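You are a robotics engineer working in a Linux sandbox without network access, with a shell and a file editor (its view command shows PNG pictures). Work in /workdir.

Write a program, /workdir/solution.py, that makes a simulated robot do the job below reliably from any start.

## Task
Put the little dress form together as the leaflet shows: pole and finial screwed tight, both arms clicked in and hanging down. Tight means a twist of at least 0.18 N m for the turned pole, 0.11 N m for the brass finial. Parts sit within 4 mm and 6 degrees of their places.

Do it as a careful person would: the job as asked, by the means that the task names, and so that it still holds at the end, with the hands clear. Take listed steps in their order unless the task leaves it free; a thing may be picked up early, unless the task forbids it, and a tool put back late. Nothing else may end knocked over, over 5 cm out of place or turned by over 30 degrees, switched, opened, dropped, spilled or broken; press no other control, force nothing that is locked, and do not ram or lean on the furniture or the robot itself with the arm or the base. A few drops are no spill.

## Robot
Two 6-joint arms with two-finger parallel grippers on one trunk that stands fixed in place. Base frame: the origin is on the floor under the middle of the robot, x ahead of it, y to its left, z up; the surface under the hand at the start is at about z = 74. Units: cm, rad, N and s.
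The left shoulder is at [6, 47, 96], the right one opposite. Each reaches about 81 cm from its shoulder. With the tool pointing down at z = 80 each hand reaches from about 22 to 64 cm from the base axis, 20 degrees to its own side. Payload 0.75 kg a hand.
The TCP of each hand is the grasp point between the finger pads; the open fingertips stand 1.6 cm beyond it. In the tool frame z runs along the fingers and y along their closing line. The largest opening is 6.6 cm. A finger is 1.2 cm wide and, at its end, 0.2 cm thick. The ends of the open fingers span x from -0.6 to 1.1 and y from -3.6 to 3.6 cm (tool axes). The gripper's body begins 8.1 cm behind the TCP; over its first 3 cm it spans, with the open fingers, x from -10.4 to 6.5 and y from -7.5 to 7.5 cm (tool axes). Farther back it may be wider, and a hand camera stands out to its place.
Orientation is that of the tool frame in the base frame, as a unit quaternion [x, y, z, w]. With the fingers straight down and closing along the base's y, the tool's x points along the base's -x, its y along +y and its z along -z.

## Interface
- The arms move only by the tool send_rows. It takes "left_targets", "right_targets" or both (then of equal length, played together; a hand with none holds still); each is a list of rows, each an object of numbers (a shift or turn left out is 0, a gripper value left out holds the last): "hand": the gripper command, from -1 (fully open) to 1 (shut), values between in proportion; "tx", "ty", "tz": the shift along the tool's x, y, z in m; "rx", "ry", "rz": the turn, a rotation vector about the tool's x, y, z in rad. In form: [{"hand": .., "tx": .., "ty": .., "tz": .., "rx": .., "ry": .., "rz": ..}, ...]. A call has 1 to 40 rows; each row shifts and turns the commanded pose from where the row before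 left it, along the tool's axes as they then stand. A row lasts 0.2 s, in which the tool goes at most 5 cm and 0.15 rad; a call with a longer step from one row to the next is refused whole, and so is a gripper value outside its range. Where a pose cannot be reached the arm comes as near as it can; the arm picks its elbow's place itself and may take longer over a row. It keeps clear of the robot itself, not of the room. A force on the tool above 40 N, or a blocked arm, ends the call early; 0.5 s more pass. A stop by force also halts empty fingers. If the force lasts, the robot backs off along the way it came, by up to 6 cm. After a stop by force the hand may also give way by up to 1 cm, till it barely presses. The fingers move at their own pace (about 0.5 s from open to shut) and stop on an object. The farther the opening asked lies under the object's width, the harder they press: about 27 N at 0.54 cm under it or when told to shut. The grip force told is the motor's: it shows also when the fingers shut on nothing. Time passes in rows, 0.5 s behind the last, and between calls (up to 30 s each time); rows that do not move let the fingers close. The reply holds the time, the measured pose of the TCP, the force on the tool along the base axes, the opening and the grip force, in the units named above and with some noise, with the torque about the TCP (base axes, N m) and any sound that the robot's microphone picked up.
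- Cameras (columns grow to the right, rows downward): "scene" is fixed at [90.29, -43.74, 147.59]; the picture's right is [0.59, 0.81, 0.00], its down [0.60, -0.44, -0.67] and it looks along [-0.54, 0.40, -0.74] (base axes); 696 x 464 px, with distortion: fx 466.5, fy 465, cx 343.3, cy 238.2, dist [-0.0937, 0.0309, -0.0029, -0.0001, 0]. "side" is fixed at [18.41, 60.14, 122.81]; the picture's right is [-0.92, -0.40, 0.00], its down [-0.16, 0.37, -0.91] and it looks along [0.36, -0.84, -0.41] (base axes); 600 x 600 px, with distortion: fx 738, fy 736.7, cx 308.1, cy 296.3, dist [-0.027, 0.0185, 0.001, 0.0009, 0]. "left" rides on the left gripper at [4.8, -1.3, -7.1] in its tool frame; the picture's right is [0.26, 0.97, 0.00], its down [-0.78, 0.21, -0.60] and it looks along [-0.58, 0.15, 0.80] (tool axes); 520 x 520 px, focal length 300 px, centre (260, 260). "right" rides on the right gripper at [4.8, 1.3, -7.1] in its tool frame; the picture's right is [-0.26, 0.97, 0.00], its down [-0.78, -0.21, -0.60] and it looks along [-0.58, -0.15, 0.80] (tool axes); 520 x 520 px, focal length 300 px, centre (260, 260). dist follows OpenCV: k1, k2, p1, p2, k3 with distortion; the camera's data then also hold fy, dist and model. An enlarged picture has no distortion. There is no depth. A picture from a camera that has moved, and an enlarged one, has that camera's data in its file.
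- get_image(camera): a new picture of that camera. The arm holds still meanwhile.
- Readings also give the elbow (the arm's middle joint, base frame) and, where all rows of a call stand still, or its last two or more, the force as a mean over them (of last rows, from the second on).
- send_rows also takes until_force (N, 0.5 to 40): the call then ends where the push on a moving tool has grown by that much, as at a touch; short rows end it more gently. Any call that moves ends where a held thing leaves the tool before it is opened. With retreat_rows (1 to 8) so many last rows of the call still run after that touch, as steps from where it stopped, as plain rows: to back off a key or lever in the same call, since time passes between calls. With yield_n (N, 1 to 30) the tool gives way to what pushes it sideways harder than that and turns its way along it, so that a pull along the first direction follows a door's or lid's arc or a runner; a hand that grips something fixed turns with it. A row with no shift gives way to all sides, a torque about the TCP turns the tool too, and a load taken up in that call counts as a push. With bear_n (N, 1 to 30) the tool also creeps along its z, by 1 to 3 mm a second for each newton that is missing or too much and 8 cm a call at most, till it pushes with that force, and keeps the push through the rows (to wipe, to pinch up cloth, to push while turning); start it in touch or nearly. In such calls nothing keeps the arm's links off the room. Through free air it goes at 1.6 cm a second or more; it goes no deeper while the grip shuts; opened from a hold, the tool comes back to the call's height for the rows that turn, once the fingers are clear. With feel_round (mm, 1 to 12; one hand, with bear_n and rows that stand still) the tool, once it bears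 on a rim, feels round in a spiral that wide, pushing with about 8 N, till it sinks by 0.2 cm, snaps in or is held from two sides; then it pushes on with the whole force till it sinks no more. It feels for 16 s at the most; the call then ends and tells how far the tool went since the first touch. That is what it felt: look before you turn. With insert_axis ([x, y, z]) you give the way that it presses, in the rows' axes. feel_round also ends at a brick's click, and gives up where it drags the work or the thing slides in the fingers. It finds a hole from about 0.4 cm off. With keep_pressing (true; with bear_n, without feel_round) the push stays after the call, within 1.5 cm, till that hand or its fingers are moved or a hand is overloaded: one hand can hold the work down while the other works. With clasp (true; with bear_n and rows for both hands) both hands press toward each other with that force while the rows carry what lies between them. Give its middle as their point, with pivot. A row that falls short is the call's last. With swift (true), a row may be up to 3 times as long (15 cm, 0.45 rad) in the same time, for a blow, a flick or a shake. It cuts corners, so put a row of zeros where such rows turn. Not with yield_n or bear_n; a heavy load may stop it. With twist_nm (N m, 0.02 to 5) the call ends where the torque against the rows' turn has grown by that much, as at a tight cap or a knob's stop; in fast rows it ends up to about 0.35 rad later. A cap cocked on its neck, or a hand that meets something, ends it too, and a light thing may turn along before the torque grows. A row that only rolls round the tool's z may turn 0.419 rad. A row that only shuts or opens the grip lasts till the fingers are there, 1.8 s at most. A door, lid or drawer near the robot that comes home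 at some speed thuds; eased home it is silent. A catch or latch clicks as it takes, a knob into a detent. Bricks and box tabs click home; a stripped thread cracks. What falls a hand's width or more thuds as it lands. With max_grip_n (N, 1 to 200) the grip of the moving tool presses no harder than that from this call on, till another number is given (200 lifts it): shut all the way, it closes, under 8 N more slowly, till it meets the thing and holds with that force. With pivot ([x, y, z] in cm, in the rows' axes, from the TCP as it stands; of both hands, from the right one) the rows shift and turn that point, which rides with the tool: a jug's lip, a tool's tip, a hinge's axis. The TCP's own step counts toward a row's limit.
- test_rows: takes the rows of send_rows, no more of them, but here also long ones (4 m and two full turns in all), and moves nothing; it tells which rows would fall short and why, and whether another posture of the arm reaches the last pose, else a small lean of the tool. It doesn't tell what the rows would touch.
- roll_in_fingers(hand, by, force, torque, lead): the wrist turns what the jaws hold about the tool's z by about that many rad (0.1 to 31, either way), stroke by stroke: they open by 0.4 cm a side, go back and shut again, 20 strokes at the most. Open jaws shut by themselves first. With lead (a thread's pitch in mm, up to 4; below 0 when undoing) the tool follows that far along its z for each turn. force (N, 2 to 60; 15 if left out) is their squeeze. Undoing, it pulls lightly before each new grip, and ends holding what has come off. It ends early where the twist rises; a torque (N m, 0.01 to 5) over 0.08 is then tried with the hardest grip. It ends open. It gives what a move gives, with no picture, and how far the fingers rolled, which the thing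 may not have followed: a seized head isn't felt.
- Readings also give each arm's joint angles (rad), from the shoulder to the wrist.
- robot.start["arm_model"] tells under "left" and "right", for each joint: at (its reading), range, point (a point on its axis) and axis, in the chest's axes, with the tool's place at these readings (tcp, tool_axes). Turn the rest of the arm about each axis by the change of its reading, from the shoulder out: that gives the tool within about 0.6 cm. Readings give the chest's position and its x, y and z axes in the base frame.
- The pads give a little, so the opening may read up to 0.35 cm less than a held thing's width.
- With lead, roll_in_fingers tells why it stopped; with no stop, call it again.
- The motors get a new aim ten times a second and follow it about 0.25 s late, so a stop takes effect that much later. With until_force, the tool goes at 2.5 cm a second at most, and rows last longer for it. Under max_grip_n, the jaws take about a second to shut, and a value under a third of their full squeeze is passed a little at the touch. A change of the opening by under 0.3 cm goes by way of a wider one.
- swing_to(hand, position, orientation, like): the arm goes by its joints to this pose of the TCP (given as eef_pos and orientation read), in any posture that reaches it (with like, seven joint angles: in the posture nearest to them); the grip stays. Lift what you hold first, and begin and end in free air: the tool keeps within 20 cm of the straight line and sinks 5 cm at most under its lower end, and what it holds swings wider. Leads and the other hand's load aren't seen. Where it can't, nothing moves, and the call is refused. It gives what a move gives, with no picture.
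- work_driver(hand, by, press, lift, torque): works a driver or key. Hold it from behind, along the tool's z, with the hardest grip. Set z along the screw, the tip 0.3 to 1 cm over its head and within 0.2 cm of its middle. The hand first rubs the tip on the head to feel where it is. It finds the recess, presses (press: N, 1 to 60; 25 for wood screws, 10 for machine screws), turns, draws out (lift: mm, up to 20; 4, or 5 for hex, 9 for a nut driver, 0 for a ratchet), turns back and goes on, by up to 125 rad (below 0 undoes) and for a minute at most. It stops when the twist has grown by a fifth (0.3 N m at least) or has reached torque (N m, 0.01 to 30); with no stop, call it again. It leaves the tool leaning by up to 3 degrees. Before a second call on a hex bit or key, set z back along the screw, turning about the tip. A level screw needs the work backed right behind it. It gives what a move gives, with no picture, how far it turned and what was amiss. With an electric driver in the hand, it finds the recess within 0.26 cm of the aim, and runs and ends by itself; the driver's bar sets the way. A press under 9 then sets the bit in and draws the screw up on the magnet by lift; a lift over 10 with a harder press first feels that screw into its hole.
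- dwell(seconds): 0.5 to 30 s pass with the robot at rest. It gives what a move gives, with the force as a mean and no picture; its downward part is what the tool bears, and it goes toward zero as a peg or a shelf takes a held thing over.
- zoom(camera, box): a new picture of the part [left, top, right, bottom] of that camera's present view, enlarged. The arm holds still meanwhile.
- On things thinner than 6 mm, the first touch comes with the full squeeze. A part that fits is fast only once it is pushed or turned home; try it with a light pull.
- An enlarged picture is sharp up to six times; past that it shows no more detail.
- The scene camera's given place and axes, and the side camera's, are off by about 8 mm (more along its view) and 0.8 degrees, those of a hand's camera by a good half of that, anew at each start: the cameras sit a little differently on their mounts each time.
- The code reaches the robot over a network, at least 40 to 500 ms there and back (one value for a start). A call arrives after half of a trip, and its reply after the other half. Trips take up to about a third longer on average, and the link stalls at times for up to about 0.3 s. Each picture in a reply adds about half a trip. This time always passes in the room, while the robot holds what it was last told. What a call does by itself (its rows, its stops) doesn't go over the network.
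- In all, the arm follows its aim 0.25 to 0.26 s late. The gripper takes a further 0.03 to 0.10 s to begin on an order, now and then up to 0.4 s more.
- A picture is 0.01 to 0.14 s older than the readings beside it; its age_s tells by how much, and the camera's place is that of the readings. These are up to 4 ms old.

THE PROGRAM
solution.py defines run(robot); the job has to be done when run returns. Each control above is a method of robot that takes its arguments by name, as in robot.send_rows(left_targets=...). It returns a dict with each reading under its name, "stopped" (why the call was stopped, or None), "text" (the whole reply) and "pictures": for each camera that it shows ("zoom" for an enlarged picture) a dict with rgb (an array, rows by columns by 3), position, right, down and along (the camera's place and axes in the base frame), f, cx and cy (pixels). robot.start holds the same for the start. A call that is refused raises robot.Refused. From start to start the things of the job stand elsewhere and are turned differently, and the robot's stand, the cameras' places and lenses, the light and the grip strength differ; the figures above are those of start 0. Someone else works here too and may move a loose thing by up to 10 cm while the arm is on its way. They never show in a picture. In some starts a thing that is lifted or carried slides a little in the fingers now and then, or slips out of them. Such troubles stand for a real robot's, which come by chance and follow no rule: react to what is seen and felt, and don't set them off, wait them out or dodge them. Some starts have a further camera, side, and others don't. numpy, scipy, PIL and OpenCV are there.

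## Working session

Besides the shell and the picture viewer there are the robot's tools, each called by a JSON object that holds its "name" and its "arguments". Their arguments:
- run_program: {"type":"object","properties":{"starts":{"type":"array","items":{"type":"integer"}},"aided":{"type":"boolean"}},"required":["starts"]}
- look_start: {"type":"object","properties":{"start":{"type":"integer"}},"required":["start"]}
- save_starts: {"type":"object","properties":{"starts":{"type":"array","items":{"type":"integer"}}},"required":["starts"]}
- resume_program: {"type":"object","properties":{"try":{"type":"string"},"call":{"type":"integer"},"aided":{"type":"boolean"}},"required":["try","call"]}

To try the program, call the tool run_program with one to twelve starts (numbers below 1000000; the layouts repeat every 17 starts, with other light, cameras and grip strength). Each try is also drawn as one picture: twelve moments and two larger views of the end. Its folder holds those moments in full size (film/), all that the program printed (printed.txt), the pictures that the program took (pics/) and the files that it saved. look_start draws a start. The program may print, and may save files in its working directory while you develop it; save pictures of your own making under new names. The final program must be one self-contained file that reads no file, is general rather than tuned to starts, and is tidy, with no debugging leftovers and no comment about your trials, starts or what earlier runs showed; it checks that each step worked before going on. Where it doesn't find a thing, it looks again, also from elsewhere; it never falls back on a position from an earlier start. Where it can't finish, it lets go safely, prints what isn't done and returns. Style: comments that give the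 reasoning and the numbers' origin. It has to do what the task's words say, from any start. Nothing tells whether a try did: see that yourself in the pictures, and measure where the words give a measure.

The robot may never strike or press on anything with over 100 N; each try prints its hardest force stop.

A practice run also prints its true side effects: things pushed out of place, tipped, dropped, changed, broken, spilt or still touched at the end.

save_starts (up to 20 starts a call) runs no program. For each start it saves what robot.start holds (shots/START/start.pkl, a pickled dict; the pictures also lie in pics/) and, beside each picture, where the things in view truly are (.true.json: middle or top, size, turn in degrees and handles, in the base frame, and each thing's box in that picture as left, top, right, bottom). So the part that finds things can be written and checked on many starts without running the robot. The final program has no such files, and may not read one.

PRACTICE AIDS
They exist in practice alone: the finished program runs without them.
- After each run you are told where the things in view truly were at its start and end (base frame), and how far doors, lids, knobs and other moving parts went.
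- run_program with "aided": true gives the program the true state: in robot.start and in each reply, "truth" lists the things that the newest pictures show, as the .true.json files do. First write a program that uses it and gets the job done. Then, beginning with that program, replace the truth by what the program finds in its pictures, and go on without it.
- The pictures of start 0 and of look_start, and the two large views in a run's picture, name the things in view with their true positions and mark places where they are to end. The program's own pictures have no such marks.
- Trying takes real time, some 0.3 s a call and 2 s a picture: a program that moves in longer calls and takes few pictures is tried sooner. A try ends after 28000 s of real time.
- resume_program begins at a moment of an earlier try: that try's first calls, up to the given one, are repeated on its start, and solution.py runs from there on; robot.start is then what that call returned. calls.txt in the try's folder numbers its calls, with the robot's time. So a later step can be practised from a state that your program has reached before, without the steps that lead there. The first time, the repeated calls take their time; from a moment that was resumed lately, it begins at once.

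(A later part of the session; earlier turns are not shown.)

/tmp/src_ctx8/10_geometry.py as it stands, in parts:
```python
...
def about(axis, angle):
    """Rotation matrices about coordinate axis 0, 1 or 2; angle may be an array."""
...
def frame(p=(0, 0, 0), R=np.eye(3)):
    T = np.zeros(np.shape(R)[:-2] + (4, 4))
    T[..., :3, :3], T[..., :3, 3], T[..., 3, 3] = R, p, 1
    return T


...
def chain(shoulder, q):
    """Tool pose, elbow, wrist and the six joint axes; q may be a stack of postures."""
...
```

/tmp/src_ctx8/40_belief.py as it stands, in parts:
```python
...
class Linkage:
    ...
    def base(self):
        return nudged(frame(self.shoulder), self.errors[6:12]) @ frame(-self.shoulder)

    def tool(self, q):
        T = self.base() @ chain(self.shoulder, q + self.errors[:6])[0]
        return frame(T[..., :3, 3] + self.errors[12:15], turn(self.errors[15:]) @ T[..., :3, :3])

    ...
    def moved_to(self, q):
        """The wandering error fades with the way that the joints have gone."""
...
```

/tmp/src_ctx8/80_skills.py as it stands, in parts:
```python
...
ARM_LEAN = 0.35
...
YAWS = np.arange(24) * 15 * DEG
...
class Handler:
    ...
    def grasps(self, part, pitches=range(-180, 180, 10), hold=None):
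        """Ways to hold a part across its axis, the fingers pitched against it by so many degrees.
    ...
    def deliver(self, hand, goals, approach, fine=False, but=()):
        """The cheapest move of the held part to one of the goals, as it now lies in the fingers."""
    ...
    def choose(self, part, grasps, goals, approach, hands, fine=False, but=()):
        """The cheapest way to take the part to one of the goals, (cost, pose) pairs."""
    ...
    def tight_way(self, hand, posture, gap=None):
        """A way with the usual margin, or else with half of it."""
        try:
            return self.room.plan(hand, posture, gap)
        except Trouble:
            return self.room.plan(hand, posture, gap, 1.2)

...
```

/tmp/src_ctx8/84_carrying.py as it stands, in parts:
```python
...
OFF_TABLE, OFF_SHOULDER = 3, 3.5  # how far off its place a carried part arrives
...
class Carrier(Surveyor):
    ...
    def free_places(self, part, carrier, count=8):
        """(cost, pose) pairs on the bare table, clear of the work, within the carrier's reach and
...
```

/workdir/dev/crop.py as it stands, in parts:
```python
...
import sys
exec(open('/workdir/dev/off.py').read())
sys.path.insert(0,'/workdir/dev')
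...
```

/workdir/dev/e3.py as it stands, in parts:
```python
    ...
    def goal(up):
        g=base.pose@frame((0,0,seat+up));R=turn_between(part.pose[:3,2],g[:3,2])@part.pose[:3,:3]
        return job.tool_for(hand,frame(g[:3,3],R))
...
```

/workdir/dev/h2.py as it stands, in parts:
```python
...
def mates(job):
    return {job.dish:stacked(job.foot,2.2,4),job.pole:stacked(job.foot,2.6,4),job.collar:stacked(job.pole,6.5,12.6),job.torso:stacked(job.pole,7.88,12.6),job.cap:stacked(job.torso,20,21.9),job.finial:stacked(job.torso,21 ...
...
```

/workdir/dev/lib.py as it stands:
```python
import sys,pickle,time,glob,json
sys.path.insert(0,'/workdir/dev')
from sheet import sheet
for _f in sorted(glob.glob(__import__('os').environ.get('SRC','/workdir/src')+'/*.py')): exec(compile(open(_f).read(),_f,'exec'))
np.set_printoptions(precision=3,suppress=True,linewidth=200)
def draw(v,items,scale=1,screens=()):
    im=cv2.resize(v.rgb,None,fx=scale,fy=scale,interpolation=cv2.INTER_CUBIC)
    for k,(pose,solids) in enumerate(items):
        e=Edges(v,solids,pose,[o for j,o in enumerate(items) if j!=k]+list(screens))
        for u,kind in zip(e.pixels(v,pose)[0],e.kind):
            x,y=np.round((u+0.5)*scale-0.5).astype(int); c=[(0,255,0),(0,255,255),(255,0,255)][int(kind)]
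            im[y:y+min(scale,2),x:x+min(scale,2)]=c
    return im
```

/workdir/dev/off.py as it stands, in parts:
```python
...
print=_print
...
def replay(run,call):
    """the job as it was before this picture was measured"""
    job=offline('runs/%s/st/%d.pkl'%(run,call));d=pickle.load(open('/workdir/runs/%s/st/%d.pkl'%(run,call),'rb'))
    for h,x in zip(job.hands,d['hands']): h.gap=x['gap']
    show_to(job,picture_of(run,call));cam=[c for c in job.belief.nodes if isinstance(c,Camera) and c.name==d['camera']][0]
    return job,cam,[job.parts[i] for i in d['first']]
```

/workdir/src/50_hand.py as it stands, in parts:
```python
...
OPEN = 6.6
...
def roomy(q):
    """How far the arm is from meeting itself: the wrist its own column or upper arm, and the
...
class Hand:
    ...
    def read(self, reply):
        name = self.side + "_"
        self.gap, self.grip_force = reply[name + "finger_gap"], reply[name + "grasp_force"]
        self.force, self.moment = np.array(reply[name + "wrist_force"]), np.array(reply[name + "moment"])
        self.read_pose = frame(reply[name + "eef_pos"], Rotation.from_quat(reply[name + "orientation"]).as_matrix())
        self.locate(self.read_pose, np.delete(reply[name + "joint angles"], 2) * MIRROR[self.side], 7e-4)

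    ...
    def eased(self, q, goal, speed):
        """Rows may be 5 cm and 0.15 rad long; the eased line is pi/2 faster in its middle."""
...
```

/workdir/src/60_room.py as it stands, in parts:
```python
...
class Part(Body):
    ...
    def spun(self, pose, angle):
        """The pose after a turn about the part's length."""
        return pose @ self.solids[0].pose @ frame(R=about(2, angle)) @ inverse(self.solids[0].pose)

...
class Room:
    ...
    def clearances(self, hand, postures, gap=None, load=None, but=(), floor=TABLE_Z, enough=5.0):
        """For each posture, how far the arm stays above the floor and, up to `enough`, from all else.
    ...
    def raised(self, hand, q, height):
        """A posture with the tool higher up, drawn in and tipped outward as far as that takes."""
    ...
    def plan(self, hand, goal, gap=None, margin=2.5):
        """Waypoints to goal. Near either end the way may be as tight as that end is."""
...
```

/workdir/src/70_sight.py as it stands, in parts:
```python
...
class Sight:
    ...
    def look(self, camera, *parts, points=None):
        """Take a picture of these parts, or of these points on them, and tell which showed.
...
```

View /workdir/runs/044_start102/film.png

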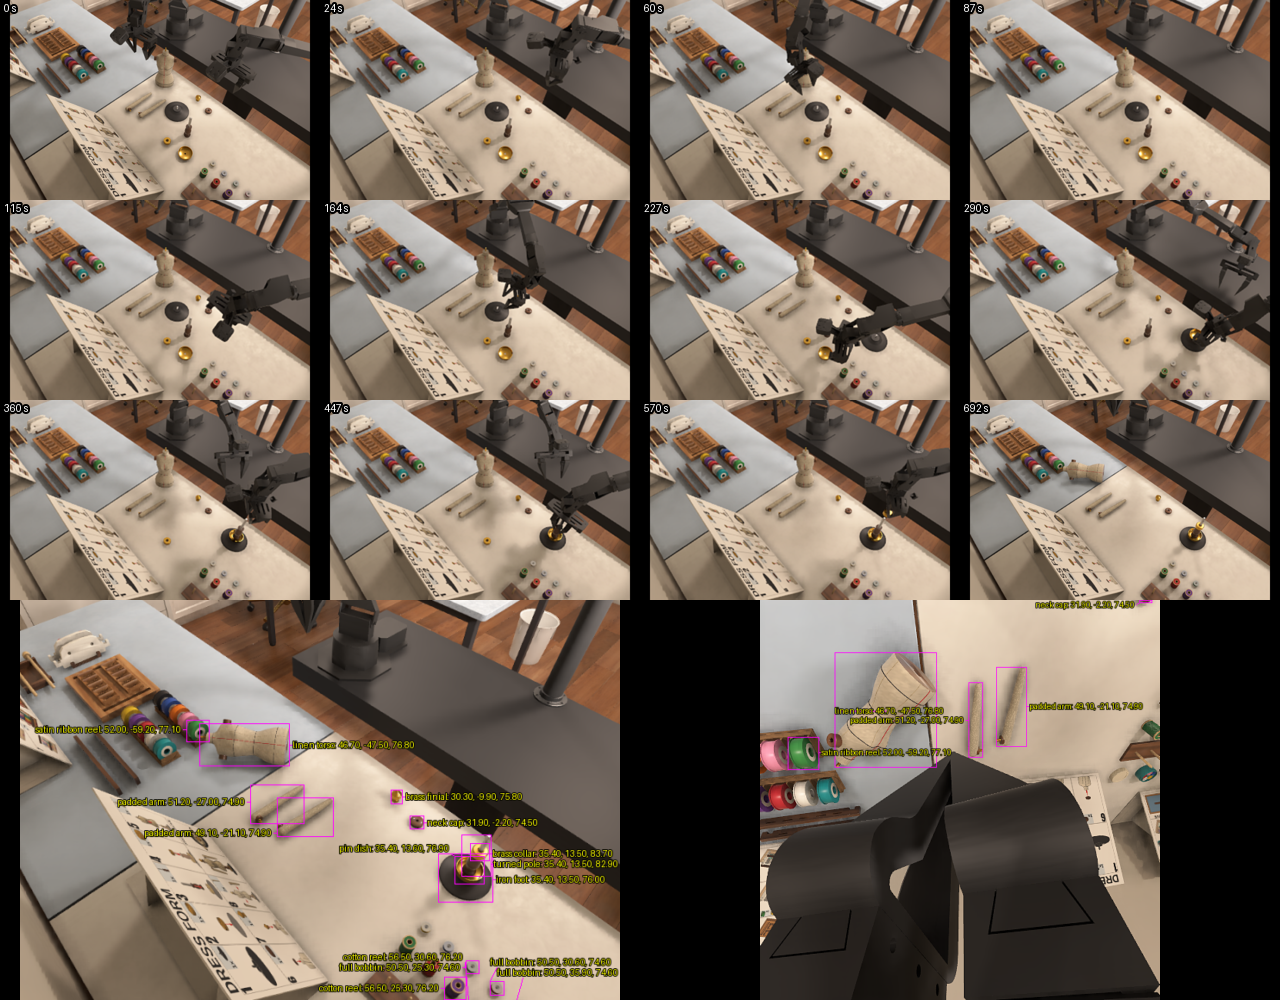

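```bash
cd /workdir; dev/lg 044_start108 66 125 170; cat > /tmp/t10.py <<'E'
import sys;exec(open('/workdir/dev/off.py').read())
job,cam,first=replay('044_start102',336)
h=job.right;job.sight.look(cam,job.torso)
job.left.linkage.moved_to(np.array([-0.28,-0.47,1.91,-0.02,1.34,0.01]))
part=job.torso;mate=job.mates[part]
goals=[(0, mate.base.pose @ mate.seat @ frame(R=about(2, yaw))) for yaw in YAWS]
m=job.deliver(h,goals,mate.entry+2,True)
print('X start',h.joints,'goal',m.leaving[-1],m.cost)
print('X roomy',roomy(h.joints),roomy(m.leaving[-1]))
line=np.linspace(h.joints,m.leaving[-1],15)
print('X',job.room.clearances(h,line,h.gap,floor=job.room.floor))
tools=h.linkage.tool(line);up=tools[0][2,:3]
print('X tilt',np.degrees(np.arccos(np.clip(tools[:,2,:3]@up,-1,1))),roomy(line))
for ht in (4,9,15,22,30): print('X raised',ht,job.room.raised(h,h.joints,ht),job.room.raised(h,m.leaving[-1],ht))
print('X',part.pose)
E
python3 /tmp/t10.py 2>&1 | grep -vE '^(v[0-9]|>>)'
```

```text
66  l grip1 41.89 27.11 75.90 F 2 -1 -1.3 gap 5.14 0.0
67  l follow8 41.68 27.22 80.62 F 1 -0 -1.3
68 v068_left f1156 cap 0.97/1/1.0 d[-0.18  0.17  0.09]
69 v069_scene f686 foot 0.99/0/1.0 d[ 0.04 -0.    0.08], dish 0.92/1/1.0, torso 0.89/4/0.9 d[ 0.09 -0.02  0.1 ], pole 0.89/0/1.0, collar 0.94/0/1.0, arm 0.83/1/1.0, arm 0
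70 v070_side f794 foot 0.95/0/1.0, dish 0.93/0/0.8, cap 1.00/1/1.0, arm 0.81/3/0.9, arm 0.90/2/1.0 d[0.04 0.08 0.01]
70 >> arrange padded arm   right cost 0.9 pitch 89 -> [ 34.   9. 100.] cpu 0.3
71 v071_scene f686 foot 0.99/0/1.0, dish 0.92/0/1.0, torso 0.89/2/0.9, collar 0.94/0/1.0, pole 0.90/0/1.0, arm 0.84/1/1.0, arm 0.83/0/1.0
72 v072_side f794 foot 0.95/0/1.0, dish 0.94/0/0.8, cap 1.00/0/1.0, arm 0.89/0/1.0, arm 0.83/1/0.9
72 >> take padded arm left cost 2.6 pitch 108 -> [27. -6. 75.]
73  r follow22 33.34 -38.55 110.58 F 1 -0 0.8 q [ 0.28 -0.47  1.91  0.02  1.33 -0.02]
75  l follow50 48.37 -3.41 80.64 F 2 -4 0.6 q [-0.88  0.96  0.97  0.07  0.71  2.24]
76 v076_left f408 foot 1.00/2/0.1 d[-0.11  0.12 -0.03], arm 0.88/1/1.0, arm 0.87/1/0.8
77  l follow5 48.07 -3.41 80.42 F 2 -2 0.3
78  l grip1 48.08 -3.42 80.42 F 1 -1 -0.3 gap 2.7 0.1
79  l follow8 49.09 -4.67 77.63 F -5 6 -0.2
80 v080_left f300 arm 0.89/2/0.9, arm 0.84/0/0.7
81  l feed 49.33 -4.95 77.24 F -6 8 1.1
82  l feed 49.55 -5.03 76.66 F -6 8 2.1
83  l feed 49.72 -5.19 76.36 F -8 8 1.8
84  l feed 49.79 -5.27 76.09 F -8 7 1.6
85  l grip1 49.76 -5.29 76.15 F -6 8 1.7 gap 1.48 33.2
86  l follow7 49.57 -5.14 77.88 F 8 -9 -2.8
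87  l follow6 49.76 -5.17 79.21 F -2 1 -1.5
88 v088_left f300 arm 0.83/1/0.7, arm 0.90/14/0.7 d[-0.22 -0.29  0.23]
88 >> put_down left 
88 PRINT Step 1, the iron foot: no free way for the left arm. ['arrange', 'shift', 'put_down', 'go', 'tight_way', 'plan']
88 >> recover
88 >> free_hand left
90  l relax1 49.90 -5.57 80.25 F 4 -4 -1.4
90 >> put_down left 
90 PRINT Step 1, the iron foot: no free way for the left arm. ['free_hand', 'put_back', 'put_down', 'go', 'tight_way', 'plan']
90 >> recover
90 >> free_hand left
92  l relax1 49.91 -5.72 80.80 F 0 -0 -1.8
92 >> put_down left 
92 PRINT Step 1, the iron foot: no free way for the left arm. ['free_hand', 'put_back', 'put_down', 'go', 'tight_way', 'plan']
92 >> recover
92 >> free_hand left
94  l relax1 50.01 -6.06 81.51 F 5 -6 -1.2
94 >> put_down left 
96  l follow79 28.82 0.01 80.13 F 1 -1 -0.3 q [-0.92  0.72  1.46 -0.67  0.93 -2.22]
97 v097_left f300 arm 0.97/3/0.6
98  l feed 28.35 0.50 78.03 F -4 4 1.2
99  l feed 28.58 0.33 77.44 F -3 4 2.1
100  l feed 28.76 0.34 76.91 F 0 -0 1.2
101  l feed 28.86 0.31 76.56 F -3 5 3.0
102  l feed 28.96 0.31 76.35 F -3 4 2.6
103  l feed 29.00 0.26 76.15 F -4 5 3.5
104  l feed 29.01 0.22 76.13 F -4 6 6.4
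105  l feed 29.05 0.17 76.13 F -2 5 9.2
106  l relax1 29.06 0.13 76.13 F -2 2 1.9
106 >> let_go left    
107  l grip1 29.04 0.14 76.17 F -0 1 0.4 gap 2.55 0.0
108  l follow8 30.76 2.14 79.87 F 2 -1 -1.4
109 v109_left f300 arm 0.91/0/0.9 d[ 0.14 -0.07 -0.05]
109 >> free_hand right
111  r relax1 33.26 -38.51 110.57 F 1 1 0.4
112  r grip1 33.26 -38.52 110.55 F 2 1 1.0 gap 6.59 0.1
112 >> look_round
113  l follow37 33.48 39.10 110.54 F 0 1 1.0 q [-0.27 -0.46  1.91 -0.03  1.34  0.03]
114 v114_scene f686 foot 0.99/0/1.0, dish 0.89/0/1.0, torso 0.89/23/1.0, collar 0.96/0/1.0, pole 0.90/0/1.0, cap 1.01/0/1.0, arm 0.83/0/1.0, arm 0.73/1/1.0 d[-0.1  -0.05 
115 v115_side f794 foot 0.95/0/1.0, dish 0.93/0/1.0, torso 0.88/23/1.0 d[0.04 0.05 0.14], collar 0.76/0/1.0, cap 1.00/0/1.0, pole 0.90/0/1.0, finial 0.91/0/1.0, arm 0.91/
116  l follow12 30.21 26.58 103.26 F -0 -0 0.0 q [-0.63 -0.2   1.89 -0.13  1.36  0.16]
116 >> aim left      True cpu 0.1
117 v117_left f300 foot 0.96/0/1.0, dish 0.95/0/1.0, cap 0.95/1/1.0, pole 0.86/0/1.0, finial 0.81/0/1.0, arm 0.69/3/0.7, arm 0.81/1/0.8
117 == STEP 1 1, the iron foot t 383.1 real 510 cpu 131
117 >> plan_work ('left', array([36., 15., 74.]), []) cpu 0.0
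118 v118_scene f686 foot 0.98/0/1.0, dish 0.89/0/1.0, torso 0.89/15/1.0, collar 0.96/0/1.0, pole 0.89/0/1.0, cap 1.01/0/1.0, arm 0.71/0/1.0, arm 0.77/0/1.0
119 v119_side f794 foot 0.95/0/1.0, dish 0.93/0/1.0, torso 0.88/13/1.0 d[-0.01  0.08  0.09], collar 0.76/0/1.0, cap 1.00/0/1.0, pole 0.90/0/1.0, finial 0.91/0/1.0, arm 0.
119 >> arrange padded arm   right cost 0.7 pitch 88 -> [ 33.  11. 100.] cpu 0.3
120 v120_scene f686 foot 0.99/0/1.0, dish 0.88/0/1.0, torso 0.89/11/1.0, collar 0.95/0/1.0, pole 0.88/0/1.0, cap 1.01/0/1.0, arm 0.71/0/1.0, arm 0.75/0/1.0
121 v121_side f794 foot 0.96/0/1.0, dish 0.93/0/1.0, torso 0.89/9/1.0, collar 0.78/0/1.0, cap 1.00/0/1.0, pole 0.90/0/1.0, finial 0.91/0/1.0, arm 0.68/1/1.0, arm 0.91/0/1
121 >> arrange padded arm   right cost 1.0 pitch 89 -> [ 36.  10. 100.] cpu 0.3
122 v122_scene f686 foot 0.99/0/1.0, dish 0.88/0/1.0, torso 0.90/8/1.0, collar 0.96/0/1.0, pole 0.88/0/1.0, cap 1.01/0/1.0, arm 0.72/0/1.0, arm 0.75/0/1.0
123 v123_side f794 foot 0.96/0/1.0, dish 0.93/0/1.0, torso 0.89/7/1.0, collar 0.76/0/1.0, cap 1.00/0/1.0, pole 0.90/0/1.0, finial 0.92/0/1.0, arm 0.67/0/1.0, arm 0.90/0/1
123 >> arrange iron foot  left cost 0.6 pitch 10 -> [36. 15. 74.] cpu 1.3
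123 >> take iron foot left cost 0.6 pitch 10 -> [36. 15. 74.]
124  l follow21 42.13 4.42 83.13 F 1 -0 0.1 q [-0.87  0.74  1.23  0.01  0.99 -0.08]
125 v125_left f607 foot 0.93/3/0.9 d[-0.07  0.09  0.04]
X start [-0.069  0.264  2.231  1.321  1.609  0.676] goal [ 1.301  0.574  1.13  -1.437  0.77  -1.525] 0.5951431128453033
X roomy 9.99302305288836 9.99302305288836
X [[-0.196 -3.227 -5.304 -6.063 -5.685 -4.469 -2.767 -1.097  0.235  1.447  2.69   4.256  6.19   9.409 14.222]
 [ 5.     3.761  0.656 -0.939 -0.493 -2.196  0.819  3.239  2.247  4.798  5.     3.547  1.683 -0.755  1.994]]
X tilt [ 0.    14.806 29.081 42.412 54.264 63.966 70.749 73.88  72.902 67.816 59.061 47.311 33.254 17.476  0.439] [9.993 9.993 9.993 9.993 9.993 9.993 9.993 9.993 9.993 9.993 9.993 9.993 9.993 9.993 9.993]
X raised 4 [-0.069  0.154  2.204  1.321  1.644  0.807] [ 1.301  0.562  1.017 -1.298  0.794 -1.711]
X raised 9 [-0.07   0.04   2.145  1.327  1.689  0.975] [ 1.301  0.583  0.813 -1.119  0.856 -1.958]
X raised 15 [-0.07  -0.06   2.038  1.345  1.741  1.177] [ 1.319  0.37   1.09  -1.456  0.791 -1.556]
X raised 22 [-0.07  -0.126  1.867  1.377  1.794  1.409] [ 1.327  0.33   0.976 -1.422  0.801 -1.631]
X raised 30 [-0.07  -0.134  1.609  1.428  1.843  1.677] [ 1.337  0.349  0.73  -1.335  0.819 -1.788]
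X [[ -0.619  -0.786  -0.006  33.85 ]
 [  0.786  -0.619  -0.005 -28.44 ]
 [ -0.     -0.008   1.     76.829]
 [  0.      0.      0.      1.   ]]
```

```bash
cd /workdir; cat > /tmp/t11.py <<'E'
import sys;exec(open('/workdir/dev/off.py').read())
job,cam,first=replay('044_start108',88)
h=job.left;part=h.held;job.sight.look(cam,part)
job.right.linkage.moved_to(np.array([0.28,-0.47,1.91,0.02,1.33,-0.02]))
places=job.free_places(part,h)
lean = np.arctan(part.local[2, 0] / part.local[2, 1])
places = [(cost + 5 * (0.42 - most), part.spun(pose, lean - np.clip(lean, -most, most))) for cost, pose in places for most in (0.42, ARM_LEAN)]
m=job.deliver(h,places,OFF_TABLE)
print('X start',h.joints,'goal',m.leaving[-1],m.cost,m.goal[:3,3])
print('X ends',job.room.clearances(h,[h.joints,m.leaving[-1]],h.gap,floor=job.room.floor))
for q in (h.joints,m.leaving[-1]):
  for ht in (2,4,9,15,22,30):
    r=job.room.raised(h,q,ht)
    if r is None: print('X none',ht);continue
    line=np.linspace(q,r,8)
    print('X raised',ht,r,h.linkage.tool(r)[:3,3]);print(job.room.clearances(h,line,h.gap,floor=job.room.floor))
for p in job.parts: print(p.name,p.centre)
t=time.time()
try: print(job.tight_way(h,m.leaving[-1]))
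except Trouble as e: print(e)
print(time.time()-t)
E
python3 /tmp/t11.py 2>&1 | grep -vE '^(v[0-9]|>>)'
```

```text
X start [-0.886  1.125  0.673  0.082  0.873  2.243] goal [-0.92   0.745  1.465 -0.673  0.939 -2.228] 1.9766487621624624 [27.346 -5.524 74.923]
X ends [[ 0.19  -0.043]
 [ 0.975  2.318]]
X raised 2 [-0.886  1.096  0.663  0.079  0.911  2.248] [49.831 -5.12  81.261]
[[0.19  0.476 0.761 1.047 1.333 1.619 1.904 2.19 ]
 [0.975 0.886 0.798 0.71  0.624 0.539 0.454 0.371]]
X raised 4 [-0.886  1.072  0.644  0.076  0.955  2.253] [49.831 -5.12  83.261]
[[0.19  0.761 1.331 1.902 2.474 3.046 3.618 4.19 ]
 [0.975 0.791 0.61  0.434 0.261 0.092 0.05  0.079]]
X raised 9 [-0.887  1.041  0.538  0.068  1.091  2.267] [49.831 -5.12  88.261]
[[ 0.19   1.466  2.747  4.031  5.319  6.609  7.899  9.19 ]
 [ 0.975  0.521  0.088 -0.004  0.043  1.068  1.998  2.89 ]]
X raised 15 [-0.891  0.596  1.251  0.128  0.601  2.187] [46.935 -1.676 94.261]
[[ 0.19   2.335  4.446  6.511  8.518 10.455 12.311 14.074]
 [ 0.975  0.607  0.426  1.469  3.347  4.26   3.724  4.097]]
X raised 22 [-0.893  0.419  1.357  0.141  0.568  2.173] [ 45.583  -0.069 101.261]
[[ 0.19   3.429  6.608  9.696 12.666 15.491 18.145 20.605]
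 [ 0.975  0.278  1.283  3.834  3.888  4.944  5.     5.   ]]
X raised 30 [-0.897  0.25   1.406  0.149  0.569  2.168] [ 44.038   1.768 109.261]
[[ 0.19   4.707  9.136 13.421 17.509 21.35  24.899 28.119]
 [ 0.975  0.198  3.004  4.142  5.     5.     5.     5.   ]]
X raised 2 [-0.92   0.705  1.463 -0.655  0.973 -2.259] [28.582  0.387 81.046]
[[-0.043  0.243  0.53   0.816  1.102  1.387  1.672  1.957]
 [ 2.318  2.222  2.126  2.033  1.941  1.851  1.762  1.675]]
X raised 4 [-0.92   0.668  1.455 -0.638  1.009 -2.291] [28.582  0.387 83.046]
[[-0.043  0.532  1.107  1.68   2.251  2.821  3.39   3.957]
 [ 2.318  2.115  1.918  1.728  1.543  1.366  1.308  1.294]]
X raised 9 [-0.921  0.587  1.417 -0.6    1.107 -2.369] [28.582  0.387 88.046]
[[-0.043  1.259  2.557  3.85   5.137  6.418  7.691  8.957]
 [ 2.318  1.806  1.324  1.142  1.299  2.411  2.803  2.772]]
X raised 15 [-0.922  0.514  1.33  -0.565  1.242 -2.462] [28.582  0.387 94.046]
[[-0.043  2.129  4.299  6.46   8.61  10.745 12.861 14.957]
 [ 2.318  1.353  0.912  2.313  2.445  2.95   3.792  4.783]]
X raised 22 [-0.923  0.471  1.165 -0.539  1.421 -2.571] [ 28.582   0.387 101.046]
[[-0.043  3.131  6.319  9.489 12.664 15.811 18.91  21.957]
 [ 2.318  0.869  2.027  2.084  3.185  4.452  5.     5.   ]]
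X raised 30 [-0.831 -0.085  1.778 -0.766  1.079 -2.178] [ 24.658   8.487 109.046]
[[-0.043  4.617  8.925 13.054 16.961 20.608 23.962 26.995]
 [ 2.318  1.866  3.244  5.     5.     5.     5.     5.   ]]
iron foot [42.501  3.815 76.013]
pin dish [49.009 19.351 74.621]
turned pole [55.447  5.541 80.291]
brass collar [ 45.019 -20.23   74.683]
linen torso [35.025 -9.827 84.96 ]
neck cap [41.769 27.275 74.5  ]
brass finial [61.499 15.379 75.803]
padded arm [49.176 -6.212 77.899]
padded arm [ 50.445 -11.946  74.858]
no free way for the left arm
16.096792936325073
```

```bash
cd /workdir; dev/lg 044_start103 398 470 150 | grep -v " feed " | head -90; cat /tmp/wr.py; python3 /tmp/wr.py 044
```

```text
398  r relax1 34.02 -0.97 76.54 F -1 -0 -0.5
398 >> let_go right    
399  r grip1 34.03 -0.89 76.55 F -0 1 -0.1 gap 4.56 0.0
400  r follow8 34.04 -1.04 81.25 F 0 1 -1.9
401 v401_right f1393 finial 0.73/0/1.0 d[0.03 0.09 0.05]
401 >> arrange brass finial  left cost 0.5 pitch 10 -> [ 35.  14. 106.] cpu 10.5
401 >> take brass finial left cost 0.5 pitch 10 -> [ 35.  14. 106.]
402  r follow33 33.30 -38.83 111.06 F -1 -0 0.5 q [ 0.27 -0.47  1.91  0.03  1.35 -0.03]
404 TEXT send_rows left hand out of reach, approached as far as the arm can: row 1 (row 1: the arm would meet the robot's body; short by 1.0 cm and 0.
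405  l follow82 -12.71 9.09 147.67 F -0 -1 1.7 q [-1.96 -0.21  1.08 -0.26  0.66 -0.19]
406 v406_left f1794 
406 PRINT Step 7, the finial, screwed tight: the brass finial is not where it was. ['work', 'f', 'screw_finial', 'put_on', 'mount', 'take', 'close_on'
406 >> recover
406 >> free_hand left
408  l relax1 -12.69 9.09 147.70 F -1 -1 0.8
409  l grip1 -12.68 9.10 147.71 F -0 -1 0.8 gap 6.6 0.1
409 >> free_hand right
411  r relax1 33.32 -38.82 111.03 F -0 -0 -1.0
412  r grip1 33.32 -38.82 111.02 F 1 1 0.0 gap 6.15 0.1
412 >> look_round
414  l follow43 33.56 38.82 110.01 F -2 1 -0.6 q [-0.27 -0.45  1.92 -0.03  1.35  0.02]
415 v415_scene f1008 foot 1.01/0/0.6, dish 0.93/0/0.8, torso 0.97/0/0.4, pole 0.91/0/0.2, finial 0.90/0/0.7 d[ 0.09  0.23 -0.  ]
416 v416_side f781 foot 1.01/0/0.5, dish 0.95/0/0.8, torso 0.95/1/0.8, pole 0.85/0/0.5, finial 0.90/1/1.0, arm 0.88/0/1.0, arm 0.89/0/1.0
417  l follow12 30.39 26.32 102.92 F -1 0 -1.1 q [-0.63 -0.19  1.9  -0.12  1.36  0.1 ]
417 >> aim left      True cpu 0.1
418 v418_left f300 foot 1.01/0/0.5, dish 0.81/0/0.6, torso 0.93/6/0.7 d[ 0.05 -0.03 -0.15], cap 0.82/2/0.7
418 == STEP 7 7, the finial, screwed tight t 753.5 real 851 cpu 69
419 v419_scene f1012 foot 1.01/0/0.5, dish 0.93/0/0.8, torso 0.98/0/0.4, pole 0.95/0/0.2, finial 0.88/0/0.7, arm 0.74/0/0.5
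420 v420_side f781 foot 1.01/0/0.5, dish 0.95/0/0.8, torso 0.95/1/0.8, pole 0.85/0/0.5, finial 0.90/0/1.0, arm 0.88/0/1.0, arm 0.88/0/1.0
420 >> arrange brass finial  left cost 0.5 pitch 10 -> [ 35.  14. 106.] cpu 1.5
420 >> take brass finial left cost 0.5 pitch 10 -> [ 35.  14. 106.]
422  l follow79 33.60 -0.12 81.38 F 0 1 0.2 q [-1.03  0.73  1.31 -0.01  0.96 -0.02]
423 v423_left f1625 finial 0.86/1/1.0
424  l grip1 33.61 -0.26 81.40 F 0 -2 0.5 gap 4.61 0.1
425  l follow8 33.80 -0.61 78.23 F -3 4 0.5
426 v426_left f1300 finial 0.88/1/1.0
431  l grip1 33.99 -0.93 76.43 F -3 7 1.4 gap 2.35 33.0
432  l follow8 33.93 -0.91 78.83 F 1 -2 -2.3
433  l follow5 34.07 -0.91 79.38 F 4 -6 -2.3
434 v434_left f963 finial 0.91/0/0.9
436 TEXT send_rows left hand out of reach, approached as far as the arm can: row 17 (row 17: the arm would meet the robot's body; short by 0.4 cm and 
437  l follow114 16.60 3.93 112.31 F -0 0 -0.4 q [-1.16  0.08  1.34 -0.39  1.45  0.16]
438 v438_left f448 finial 0.91/1/0.9, arm 0.82/1/1.0, arm 0.82/2/1.0
439  r follow21 25.64 -7.63 112.64 F -2 -1 -0.5 q [ 1.05 -0.24  1.88  0.25  0.61 -0.33]
439 >> aim right    True cpu 0.2
440 v440_right f507 torso 0.87/1/0.6 d[0.14 0.06 0.03], cap 0.85/1/0.9
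441 v441_right f505 torso 0.87/0/0.6, cap 0.78/0/0.9
441 PRINT Step 7, the finial, screwed tight: the brass finial is not seen over the linen torso. ['run', 'main', 'finish', 'work', 'f', 'screw_finial',
441 >> recover
441 >> free_hand left
443  l relax1 16.66 3.95 112.32 F -0 0 -2.5
443 >> put_down left 
445  l follow59 39.88 28.87 79.24 F 2 0 -0.8 q [-0.46  0.35  2.11 -0.09  0.53  0.07]
446 v446_left f957 finial 0.90/0/0.9
453  l relax1 39.97 29.07 76.50 F 0 -0 2.3
453 >> let_go left    
454  l grip1 40.00 29.04 76.51 F 0 -0 -0.6 gap 4.56 0.1
455  l follow8 39.11 29.60 81.52 F 0 -0 -0.4
456 v456_left f1248 finial 0.84/2/1.0 d[-0.01  0.01  0.1 ]
456 >> free_hand right
458  r relax1 25.54 -7.64 112.73 F -1 -2 -2.6
459  r grip1 25.55 -7.65 112.75 F -0 -1 -2.2 gap 6.56 0.2
459 >> look_round
460  l follow20 33.63 38.45 110.81 F -2 0 -1.5 q [-0.29 -0.46  1.91 -0.01  1.35  0.01]
461  r follow21 33.55 -38.38 110.75 F 1 1 0.5 q [ 0.29 -0.45  1.9   0.02  1.35 -0.01]
462 v462_scene f1012 foot 1.01/0/0.5, dish 0.93/0/0.8, pole 0.95/0/0.2, torso 0.98/1/0.4, finial 0.99/1/1.0
463 v463_side f781 foot 1.01/0/0.5, dish 0.95/0/0.8, pole 0.81/0/0.5, torso 0.95/0/0.8, arm 0.88/0/1.0, arm 0.89/0/1.0
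464  l follow12 30.28 26.26 103.04 F 1 -1 0.4 q [-0.63 -0.19  1.89 -0.11  1.36  0.1 ]
464 >> aim left      True cpu 0.1
465 v465_left f300 foot 1.01/0/0.5, dish 0.85/0/0.6, torso 0.94/5/0.7 d[ 0.05 -0.03 -0.14], cap 0.86/1/0.7
465 == STEP 7 7, the finial, screwed tight t 862.9 real 976 cpu 77
466 v466_scene f1012 foot 1.01/0/0.5, dish 0.92/0/0.8, torso 0.99/1/0.4, pole 0.91/0/0.2, finial 0.99/0/1.0, arm 0.79/0/0.6
467 v467_side f781 foot 1.01/0/0.5, dish 0.95/0/0.8, torso 0.94/1/0.8, pole 0.80/0/0.5, arm 0.87/0/1.0, arm 0.88/0/1.0
467 >> arrange brass finial  left cost 0.5 pitch 10 -> [ 35.  14. 106.] cpu 1.5
467 >> take brass finial left cost 0.5 pitch 10 -> [ 35.  14. 106.]
468  l follow33 39.37 29.26 81.62 F 2 -2 -0.7 q [-0.46  0.28  2.12 -0.05  0.59  0.05]
469 v469_left f1642 finial 0.85/2/1.0 d[-0.01 -0.02  0.09]
470  l follow5 39.03 29.59 81.52 F 2 -1 -0.7
import sys,glob,re
for d in sorted(sum((glob.glob('/workdir/runs/%s_*'%a) for a in sys.argv[1:]),[])):
    try: L=open(d+'/log.txt').read().split('\n')
    except: continue
    step=None;seq=[];g=None;fr=[]
    for l in L:
        m=re.search(r'== STEP (\d+)',l)
        if m: step=int(m.group(1));fr=[]
        if step not in (3,7): continue
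        m=re.search(r'grip1 .* gap ([\d.]+) ([\d.]+)',l)
        if m and float(m.group(2))>3: g=m.group(2)
        m=re.search(r' roll1 .*Mz (-?[\d.]+)',l)
        if m: seq.append(round(float(m.group(1))*100))
        m=re.search(r' roll1\d .*Mz (-?[\d.]+) q.* (-2\.\d+)\s*\]',l)
        if m: fr.append(-round(float(m.group(1))*100))
        if 'relax' in l and seq:
            print(d[-11:],'pole' if step==3 else 'fin ','grip',g,'fr',sorted(fr)[len(fr)//2] if fr else None,*seq);seq=[]
44_start102 pole grip 32.8 fr 6 11 28 27 31 33 33 35 40
44_start103 pole grip 33.4 fr 7 28 32 36 43
44_start103 fin  grip 18.8 fr 4 22 18 24 24 22
44_start104 pole grip 20.3 fr 7 15 10 21 23 24 28 35 34 34
44_start104 fin  grip 21.3 fr 3 26 25 22
44_start105 pole grip 33.2 fr 6 8 44 46 53
44_start105 fin  grip 19.1 fr 4 14 16 17 22 21 16 21 19 17 21 22 15 25 20
44_start106 pole grip 20.7 fr 4 24 27 26 23 23 24 22 17 18
44_start106 pole grip 20.9 fr 4 15 14 23 24 29 30 31 35 38
44_start106 fin  grip 21.3 fr 6 19 21 24 24 24
44_start107 pole grip 23.7 fr 5 14 17 14 22 21 23 20 24 26 29 30 33 34 35
44_start107 fin  grip 18.9 fr 6 16 19 23 21 24 27
44_start108 pole grip 32.7 fr 3 14 26 30 34 35
44_start108 fin  grip 19.5 fr 3 18 15 18 21 27
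44_start109 pole grip 25.9 fr 9 24 22 27 30 35 37 37 42
44_start109 fin  grip 20.2 fr 8 19 22 19 20 22 22 24 26 29
44_start110 pole grip 28.0 fr 3 17 19 24 17 23 26 29 26 28 25 29 32 35
44_start110 fin  grip 19.4 fr 3 16 16 17 19 18 17 20 23 21
44_start111 pole grip 26.1 fr 3 21 38 39
44_start111 fin  grip 20.4 fr 4 17 19 22 22 25
```

```bash
cd /workdir; grep -H TEXT runs/044_*/log.txt | grep -vE "heard: (click|snap)|twist|stopped in row" | cut -c1-520; grep -h "meet the robot" runs/0[34]*/log.txt | wc -l; grep -l "meet the robot" runs/0[34]*/log.txt; sed -n 400,408p runs/044_start103/calls.txt | cut -c1-300;  sed -n 433,439p runs/044_start103/calls.txt | cut -c1-300; cat src/10_geometry.py | sed -n 75,133p
```

```text
runs/044_start103/log.txt:404 TEXT send_rows left hand out of reach, approached as far as the arm can: row 1 (row 1: the arm would meet the robot's body; short by 1.0 cm and 0.017 rad) []
runs/044_start103/log.txt:436 TEXT send_rows left hand out of reach, approached as far as the arm can: row 17 (row 17: the arm would meet the robot's body; short by 0.4 cm and 0.0 rad) []
runs/044_start104/log.txt:360 TEXT send_rows left hand out of reach, approached as far as the arm can: row 14 (row 14: the arm would meet the robot's body; short by 1.5 cm and 0.035 rad) []
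runs/044_start105/log.txt:513 TEXT send_rows left hand out of reach, approached as far as the arm can: row 11 (row 11: the arm would meet the robot's body; short by 1.6 cm and 0.035 rad) []
runs/044_start109/log.txt:462 TEXT send_rows the head leant on something, up to 5 N [('the head leant on something, up to 5 N', '')]
11
runs/035_start3/log.txt
runs/042_start61/log.txt
runs/042_start64/log.txt
runs/043_start42/log.txt
runs/044_start103/log.txt
runs/044_start104/log.txt
runs/044_start105/log.txt
400 712.2 s send_rows
401 712.4 s zoom
402 721.1 s send_rows
403 730.5 s send_rows
404 731.5 s send_rows
405 732.6 s send_rows
406 732.8 s zoom
407 734.1 s dwell
408 735.0 s send_rows
433 788.3 s send_rows
434 788.5 s zoom
435 798.2 s send_rows
436 802.3 s send_rows
437 809.8 s send_rows
438 810.0 s zoom
439 815.3 s send_rows

def twist_between(A, B):
    return np.r_[B[:3, 3] - A[:3, 3], turn_of(B[:3, :3] @ A[:3, :3].T)]


def screws(axes, origin, point):
    """Twists (as columns) at `point` for unit shifts along, then turns about, three axes."""
    return np.block([[axes, np.cross(axes.T, point - origin).T], [np.zeros((3, 3)), axes]])


# Link lengths as robot.start["arm_model"] gives them. The upper arm is cranked (30 by 6 cm).
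UPPER_ARM, CRANK, FOREARM, HAND = 30.587, 0.1959, 30.004, 19.975
TOOL_AXES = np.array([[0, 0, 1.0], [0, 1, 0], [-1, 0, 0]])
SHOULDER = {"left": np.array([6, 47, 96.0]), "right": np.array([6, -47, 96.0])}
MIRROR = {"left": np.array([-1, 1, 1, -1, 1, -1.0]), "right": np.ones(6)}
JOINT_LOW = np.array([-3.054, -1.815, 0.035, -3.054, -1.832, -3.054])
JOINT_HIGH = np.array([3.054, 1.221, 3.106, 3.054, 2.199, 3.054])


def chain(shoulder, q):
    """Tool pose, elbow, wrist and the six joint axes; q may be a stack of postures."""
    q = np.moveaxis(np.asarray(q, float), -1, 0)
    waist = about(2, q[0])
    elbow = shoulder + (waist @ about(1, q[1] + CRANK))[..., 2] * UPPER_ARM
    forearm = waist @ about(1, q[1] + q[2] - np.pi / 2)
    wrist = elbow + forearm[..., 0] * FOREARM
    rolled = forearm @ about(0, q[3])
    R = rolled @ about(1, q[4]) @ about(0, q[5]) @ TOOL_AXES
    axes = [waist[..., 2], waist[..., 1], waist[..., 1], forearm[..., 0], rolled[..., 1], R[..., 2]]
    return frame(wrist + R[..., 2] * HAND, R), elbow, wrist, axes


def jacobian(shoulder, q, point=None):
    T, elbow, wrist, axes = chain(shoulder, q)
    point = T[:3, 3] if point is None else point
    origins = np.array([shoulder, shoulder, elbow, wrist, wrist, wrist])
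    return np.vstack([np.cross(axes, point - origins).T, np.transpose(axes)])


def solve_arm(shoulder, T):
    """Both elbow-up postures (wrist bent down, wrist bent up) for a tool pose, or none."""
    R = T[:3, :3]
    w = T[:3, 3] - R[:, 2] * HAND - shoulder
    d = np.linalg.norm(w)
    if not 5 < d < UPPER_ARM + FOREARM:
        return []
    q0 = heading(w)
    q1 = (np.arctan2(np.hypot(w[0], w[1]), w[2]) - CRANK
          - np.arccos((UPPER_ARM ** 2 + d * d - FOREARM ** 2) / (2 * UPPER_ARM * d)))
    q2 = np.pi + CRANK - np.arccos((UPPER_ARM ** 2 + FOREARM ** 2 - d * d) / (2 * UPPER_ARM * FOREARM))
    M = (about(2, q0) @ about(1, q1 + q2 - np.pi / 2)).T @ R @ TOOL_AXES.T
    bend = np.arccos(np.clip(M[0, 0], -1, 1))
    return [np.array([q0, q1, q2, np.arctan2(s * M[1, 0], -s * M[2, 0]), s * bend,
                      np.arctan2(s * M[0, 1], s * M[0, 2])]) for s in (1, -1)]


def tool_axes(azimuth, pitch=0.0, roll=0.0):
    """Fingers leaning from straight down toward `azimuth`; at roll 0 the camera trails below."""
    return about(2, azimuth) @ about(1, np.pi / 2 - pitch) @ about(0, roll) @ TOOL_AXES
```

```bash
cd /workdir; for f in runs/035_start3 runs/042_start61 runs/042_start64 runs/043_start42 runs/044_start103 runs/044_start104 runs/044_start105; do echo == $f; grep -B2 -A1 "meet the robot" $f/log.txt | cut -c1-210; done
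cat > /tmp/t12.py <<'E'
import sys;exec(open('/workdir/dev/off.py').read())
job,cam,first=replay('044_start103',401)
job.sight.look(cam,job.finial)
h=job.left;part=job.finial
job.right.linkage.moved_to(np.array([0.27,-0.47,1.91,0.03,1.35,-0.03]))
mate=job.mates[part]
goals=[(0, mate.base.pose @ mate.seat @ frame(R=about(2, yaw))) for yaw in YAWS]
m=job.choose(part,job.grasps(part),goals,mate.entry+2,job.hands,True)
print('X',h.joints,m.taking[-1])
way=job.room.plan(h,m.taking[-1],OPEN)
q=h.joints;path=[]
for g in way: path+=h.eased(q,g,3.5);q=g
print(np.array(way),len(path))
for i,q in enumerate(path):
    T,e,w,_=chain(h.shoulder,q)
    if i%3==0 or 36<i<44: print(i+2,q.round(2),T[:3,3].round(0),e.round(0),w.round(0),roomy(q).round(1))
E
python3 /tmp/t12.py 2>&1 | grep -vE '^(v[0-9]|>>)'
```

```text
== runs/035_start3
413 >> take brass finial left cost 0.8 pitch 10 -> [ 35.  12. 105.]
414  r follow30 32.92 -38.00 110.69 F 0 1 1.0 q [ 0.27 -0.47  1.92  0.03  1.34 -0.03]
415 TEXT send_rows left hand out of reach, approached as far as the arm can: row 27 (row 27: the arm would meet the robot's body; short by 1.2 cm and 0.035 rad) | stopped in row 27 (left hand): the arm was bloc
415  l follow83 -9.85 6.78 143.78 F 0 -0 2.1 q [-1.91 -0.16  1.02 -0.14  0.78 -0.42]
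== runs/042_start61
367  l follow7 29.26 2.60 78.47 F 1 -4 -3.5
368 v368_left f1000 cap 0.97/0/0.8 d[ 0.08 -0.03  0.  ]
370 TEXT send_rows left hand out of reach, approached as far as the arm can: row 12 (row 12: the arm would meet the robot's body; short by 0.5 cm and 0.017 rad) []
371  l follow112 10.43 6.93 107.07 F 0 -1 0.1 q [-1.29 -0.03  1.62 -0.4   1.31 -0.25]
--
443  l follow5 32.03 -0.35 79.28 F 1 -0 -2.3
444 v444_left f952 finial 0.89/0/0.9
446 TEXT send_rows left hand out of reach, approached as far as the arm can: row 11 (row 11: the arm would meet the robot's body; short by 1.2 cm and 0.017 rad) []
447  l follow114 18.04 4.64 108.44 F 1 -3 1.0 q [-1.19  0.1   1.4  -0.26  1.38 -0.22]
== runs/042_start64
440 >> take neck cap left cost 0.5 pitch 10 -> [ 34.  13. 104.]
441  r follow31 33.78 -39.10 110.67 F -0 -2 -0.4 q [ 0.27 -0.48  1.92  0.03  1.34 -0.03]
442 TEXT send_rows left hand out of reach, approached as far as the arm can: row 40 (row 40: the arm would meet the robot's body; short by 1.4 cm and 0.035 rad) []
443 TEXT send_rows left hand out of reach, approached as far as the arm can: row 1 (row 1: the arm would meet the robot's body; short by 1.0 cm and 0.017 rad) []
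444  l follow82 -13.36 9.02 148.09 F -2 -3 5.8 q [-2.   -0.21  1.09 -0.17  0.61 -0.72]
== runs/043_start42
372 >> take neck cap left cost 0.5 pitch 10 -> [ 32.  13. 105.]
373  r follow27 33.71 -39.53 110.44 F -0 -0 1.2 q [ 0.26 -0.46  1.91  0.03  1.35 -0.03]
375 TEXT send_rows left hand out of reach, approached as far as the arm can: row 23 (row 23: the arm would meet the robot's body; short by 1.4 cm and 0.017 rad) []
376 TEXT send_rows left hand out of reach, approached as far as the arm can: row 9 (row 9: the arm is stretched; short by 3.5 cm and 0.087 rad) []
--
441  l follow5 33.80 -4.01 78.66 F 0 0 -0.6
442 v442_left f981 cap 0.98/1/0.8
444 TEXT send_rows left hand out of reach, approached as far as the arm can: row 8 (row 8: the arm would meet the robot's body; short by 0.3 cm and 0.0 rad) []
445  l follow114 16.47 7.06 104.92 F 1 -4 0.0 q [-1.22  0.06  1.56 -0.2   1.37  0.05]
== runs/044_start103
401 >> take brass finial left cost 0.5 pitch 10 -> [ 35.  14. 106.]
402  r follow33 33.30 -38.83 111.06 F -1 -0 0.5 q [ 0.27 -0.47  1.91  0.03  1.35 -0.03]
404 TEXT send_rows left hand out of reach, approached as far as the arm can: row 1 (row 1: the arm would meet the robot's body; short by 1.0 cm and 0.017 rad) []
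405  l follow82 -12.71 9.09 147.67 F -0 -1 1.7 q [-1.96 -0.21  1.08 -0.26  0.66 -0.19]
--
433  l follow5 34.07 -0.91 79.38 F 4 -6 -2.3
434 v434_left f963 finial 0.91/0/0.9
436 TEXT send_rows left hand out of reach, approached as far as the arm can: row 17 (row 17: the arm would meet the robot's body; short by 0.4 cm and 0.0 rad) []
437  l follow114 16.60 3.93 112.31 F -0 0 -0.4 q [-1.16  0.08  1.34 -0.39  1.45  0.16]
== runs/044_start104
357  l follow5 47.20 1.25 78.74 F -1 1 -1.3
358 v358_left f952 cap 0.91/1/0.8
360 TEXT send_rows left hand out of reach, approached as far as the arm can: row 14 (row 14: the arm would meet the robot's body; short by 1.5 cm and 0.035 rad) []
361  l follow117 24.81 13.41 104.95 F 0 -0 1.7 q [-1.06 -0.26  2.01  0.05  0.81 -0.29]
== runs/044_start105
510  l follow5 38.20 -0.46 79.39 F 1 -1 -1.7
511 v511_left f923 finial 0.85/2/1.0 d[ 0.2  -0.01  0.01]
513 TEXT send_rows left hand out of reach, approached as far as the arm can: row 11 (row 11: the arm would meet the robot's body; short by 1.6 cm and 0.035 rad) []
514  l follow115 22.47 8.10 106.18 F 2 -4 1.9 q [-1.1   0.07  1.49 -0.21  1.34 -0.27]
X [-0.848 -0.282  1.905  0.011  0.83  -0.079] [-1.028  0.721  1.319 -0.021  0.954 -0.018]
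[[-1.984 -0.279  1.051 -0.335  0.647 -0.191]
 [-1.028  0.721  1.319 -0.021  0.954 -0.018]] 77
2 [-0.85 -0.28  1.9   0.01  0.83 -0.08] [ 33.  17. 110.] [  4.  49. 126.] [ 24.  26. 125.] 10.0
5 [-0.89 -0.28  1.87 -0.    0.82 -0.08] [ 32.  15. 111.] [  4.  49. 126.] [ 23.  26. 126.] 10.0
8 [-0.98 -0.28  1.81 -0.03  0.81 -0.09] [ 29.  12. 114.] [  5.  49. 126.] [ 21.  24. 128.] 10.0
11 [-1.1  -0.28  1.72 -0.07  0.79 -0.1 ] [ 25.   8. 118.] [  5.  49. 126.] [ 18.  23. 131.] 10.0
14 [-1.25 -0.28  1.6  -0.11  0.77 -0.12] [ 18.   5. 124.] [  5.  49. 126.] [ 14.  22. 134.] 10.0
17 [-1.42 -0.28  1.48 -0.16  0.74 -0.13] [ 11.   3. 130.] [  6.  50. 126.] [ 10.  22. 137.] 10.0
20 [-1.58 -0.28  1.35 -0.21  0.71 -0.15] [  3.   4. 137.] [  6.  50. 126.] [  6.  23. 141.] 10.0
23 [-1.73 -0.28  1.24 -0.26  0.69 -0.17] [ -4.   6. 142.] [  6.  50. 126.] [  2.  25. 144.] 10.0
26 [-1.86 -0.28  1.15 -0.3   0.67 -0.18] [ -9.  10. 147.] [  7.  49. 126.] [  0.  27. 146.] 10.0
29 [-1.94 -0.28  1.08 -0.32  0.65 -0.19] [-12.  13. 150.] [  7.  49. 126.] [ -1.  29. 147.] 10.0
32 [-1.98 -0.28  1.05 -0.33  0.65 -0.19] [-13.  14. 151.] [  7.  49. 126.] [ -1.  30. 148.] 10.0
35 [-1.98 -0.27  1.05 -0.33  0.65 -0.19] [-13.  14. 151.] [  7.  49. 126.] [ -1.  30. 148.] 10.0
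38 [-1.96 -0.25  1.06 -0.33  0.66 -0.19] [-12.  12. 150.] [  7.  49. 127.] [ -2.  28. 147.] 10.0
39 [-1.94 -0.24  1.06 -0.32  0.66 -0.18] [-12.  11. 149.] [  6.  48. 127.] [ -2.  28. 147.] 10.0
40 [-1.93 -0.22  1.07 -0.32  0.67 -0.18] [-12.  10. 148.] [  6.  48. 127.] [ -2.  27. 146.] 10.0
41 [-1.91 -0.2   1.07 -0.31  0.67 -0.18] [-12.   8. 147.] [  6.  47. 127.] [ -2.  26. 146.] 10.0
42 [-1.89 -0.18  1.08 -0.3   0.68 -0.17] [-11.   7. 146.] [  6.  47. 127.] [ -2.  24. 145.] 10.0
43 [-1.87 -0.16  1.08 -0.3   0.68 -0.17] [-11.   6. 145.] [  6.  46. 127.] [ -1.  23. 145.] 10.0
44 [-1.85 -0.14  1.09 -0.29  0.69 -0.17] [-10.   4. 143.] [  6.  45. 127.] [ -1.  22. 144.] 10.0
45 [-1.83 -0.11  1.1  -0.28  0.7  -0.16] [ -9.   2. 141.] [  5.  45. 126.] [ -1.  20. 143.] 10.0
47 [-1.77 -0.06  1.11 -0.27  0.71 -0.15] [ -7.  -1. 138.] [  5.  43. 126.] [ -0.  17. 141.] 10.0
50 [-1.69  0.03  1.14 -0.24  0.74 -0.14] [ -3.  -6. 131.] [  5.  40. 126.] [  2.  13. 138.] 10.0
53 [-1.59  0.13  1.16 -0.2   0.77 -0.12] [  2.  -9. 124.] [  6.  37. 125.] [  5.   8. 133.] 10.0
56 [-1.49  0.24  1.19 -0.17  0.81 -0.1 ] [  8. -11. 116.] [  7.  34. 124.] [  9.   5. 128.] 10.0
59 [-1.39  0.34  1.22 -0.14  0.84 -0.08] [ 15. -12. 108.] [  9.  32. 122.] [ 14.   2. 123.] 10.0
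62 [-1.3   0.44  1.24 -0.11  0.87 -0.07] [ 20. -10. 101.] [ 11.  30. 121.] [ 19.   1. 117.] 10.0
65 [-1.21  0.53  1.27 -0.08  0.89 -0.05] [25. -8. 94.] [ 13.  28. 119.] [ 23.   1. 112.] 10.0
68 [-1.14  0.6   1.29 -0.06  0.92 -0.04] [29. -5. 89.] [ 15.  27. 117.] [ 27.   1. 108.] 10.0
71 [-1.08  0.66  1.3  -0.04  0.94 -0.03] [31. -2. 85.] [ 17.  27. 116.] [ 30.   2. 104.] 10.0
74 [-1.05  0.7   1.31 -0.03  0.95 -0.02] [33. -0. 83.] [ 18.  26. 115.] [ 32.   3. 102.] 10.0
77 [-1.03  0.72  1.32 -0.02  0.95 -0.02] [34.  1. 81.] [ 19.  26. 115.] [ 32.   3. 101.] 10.0
```

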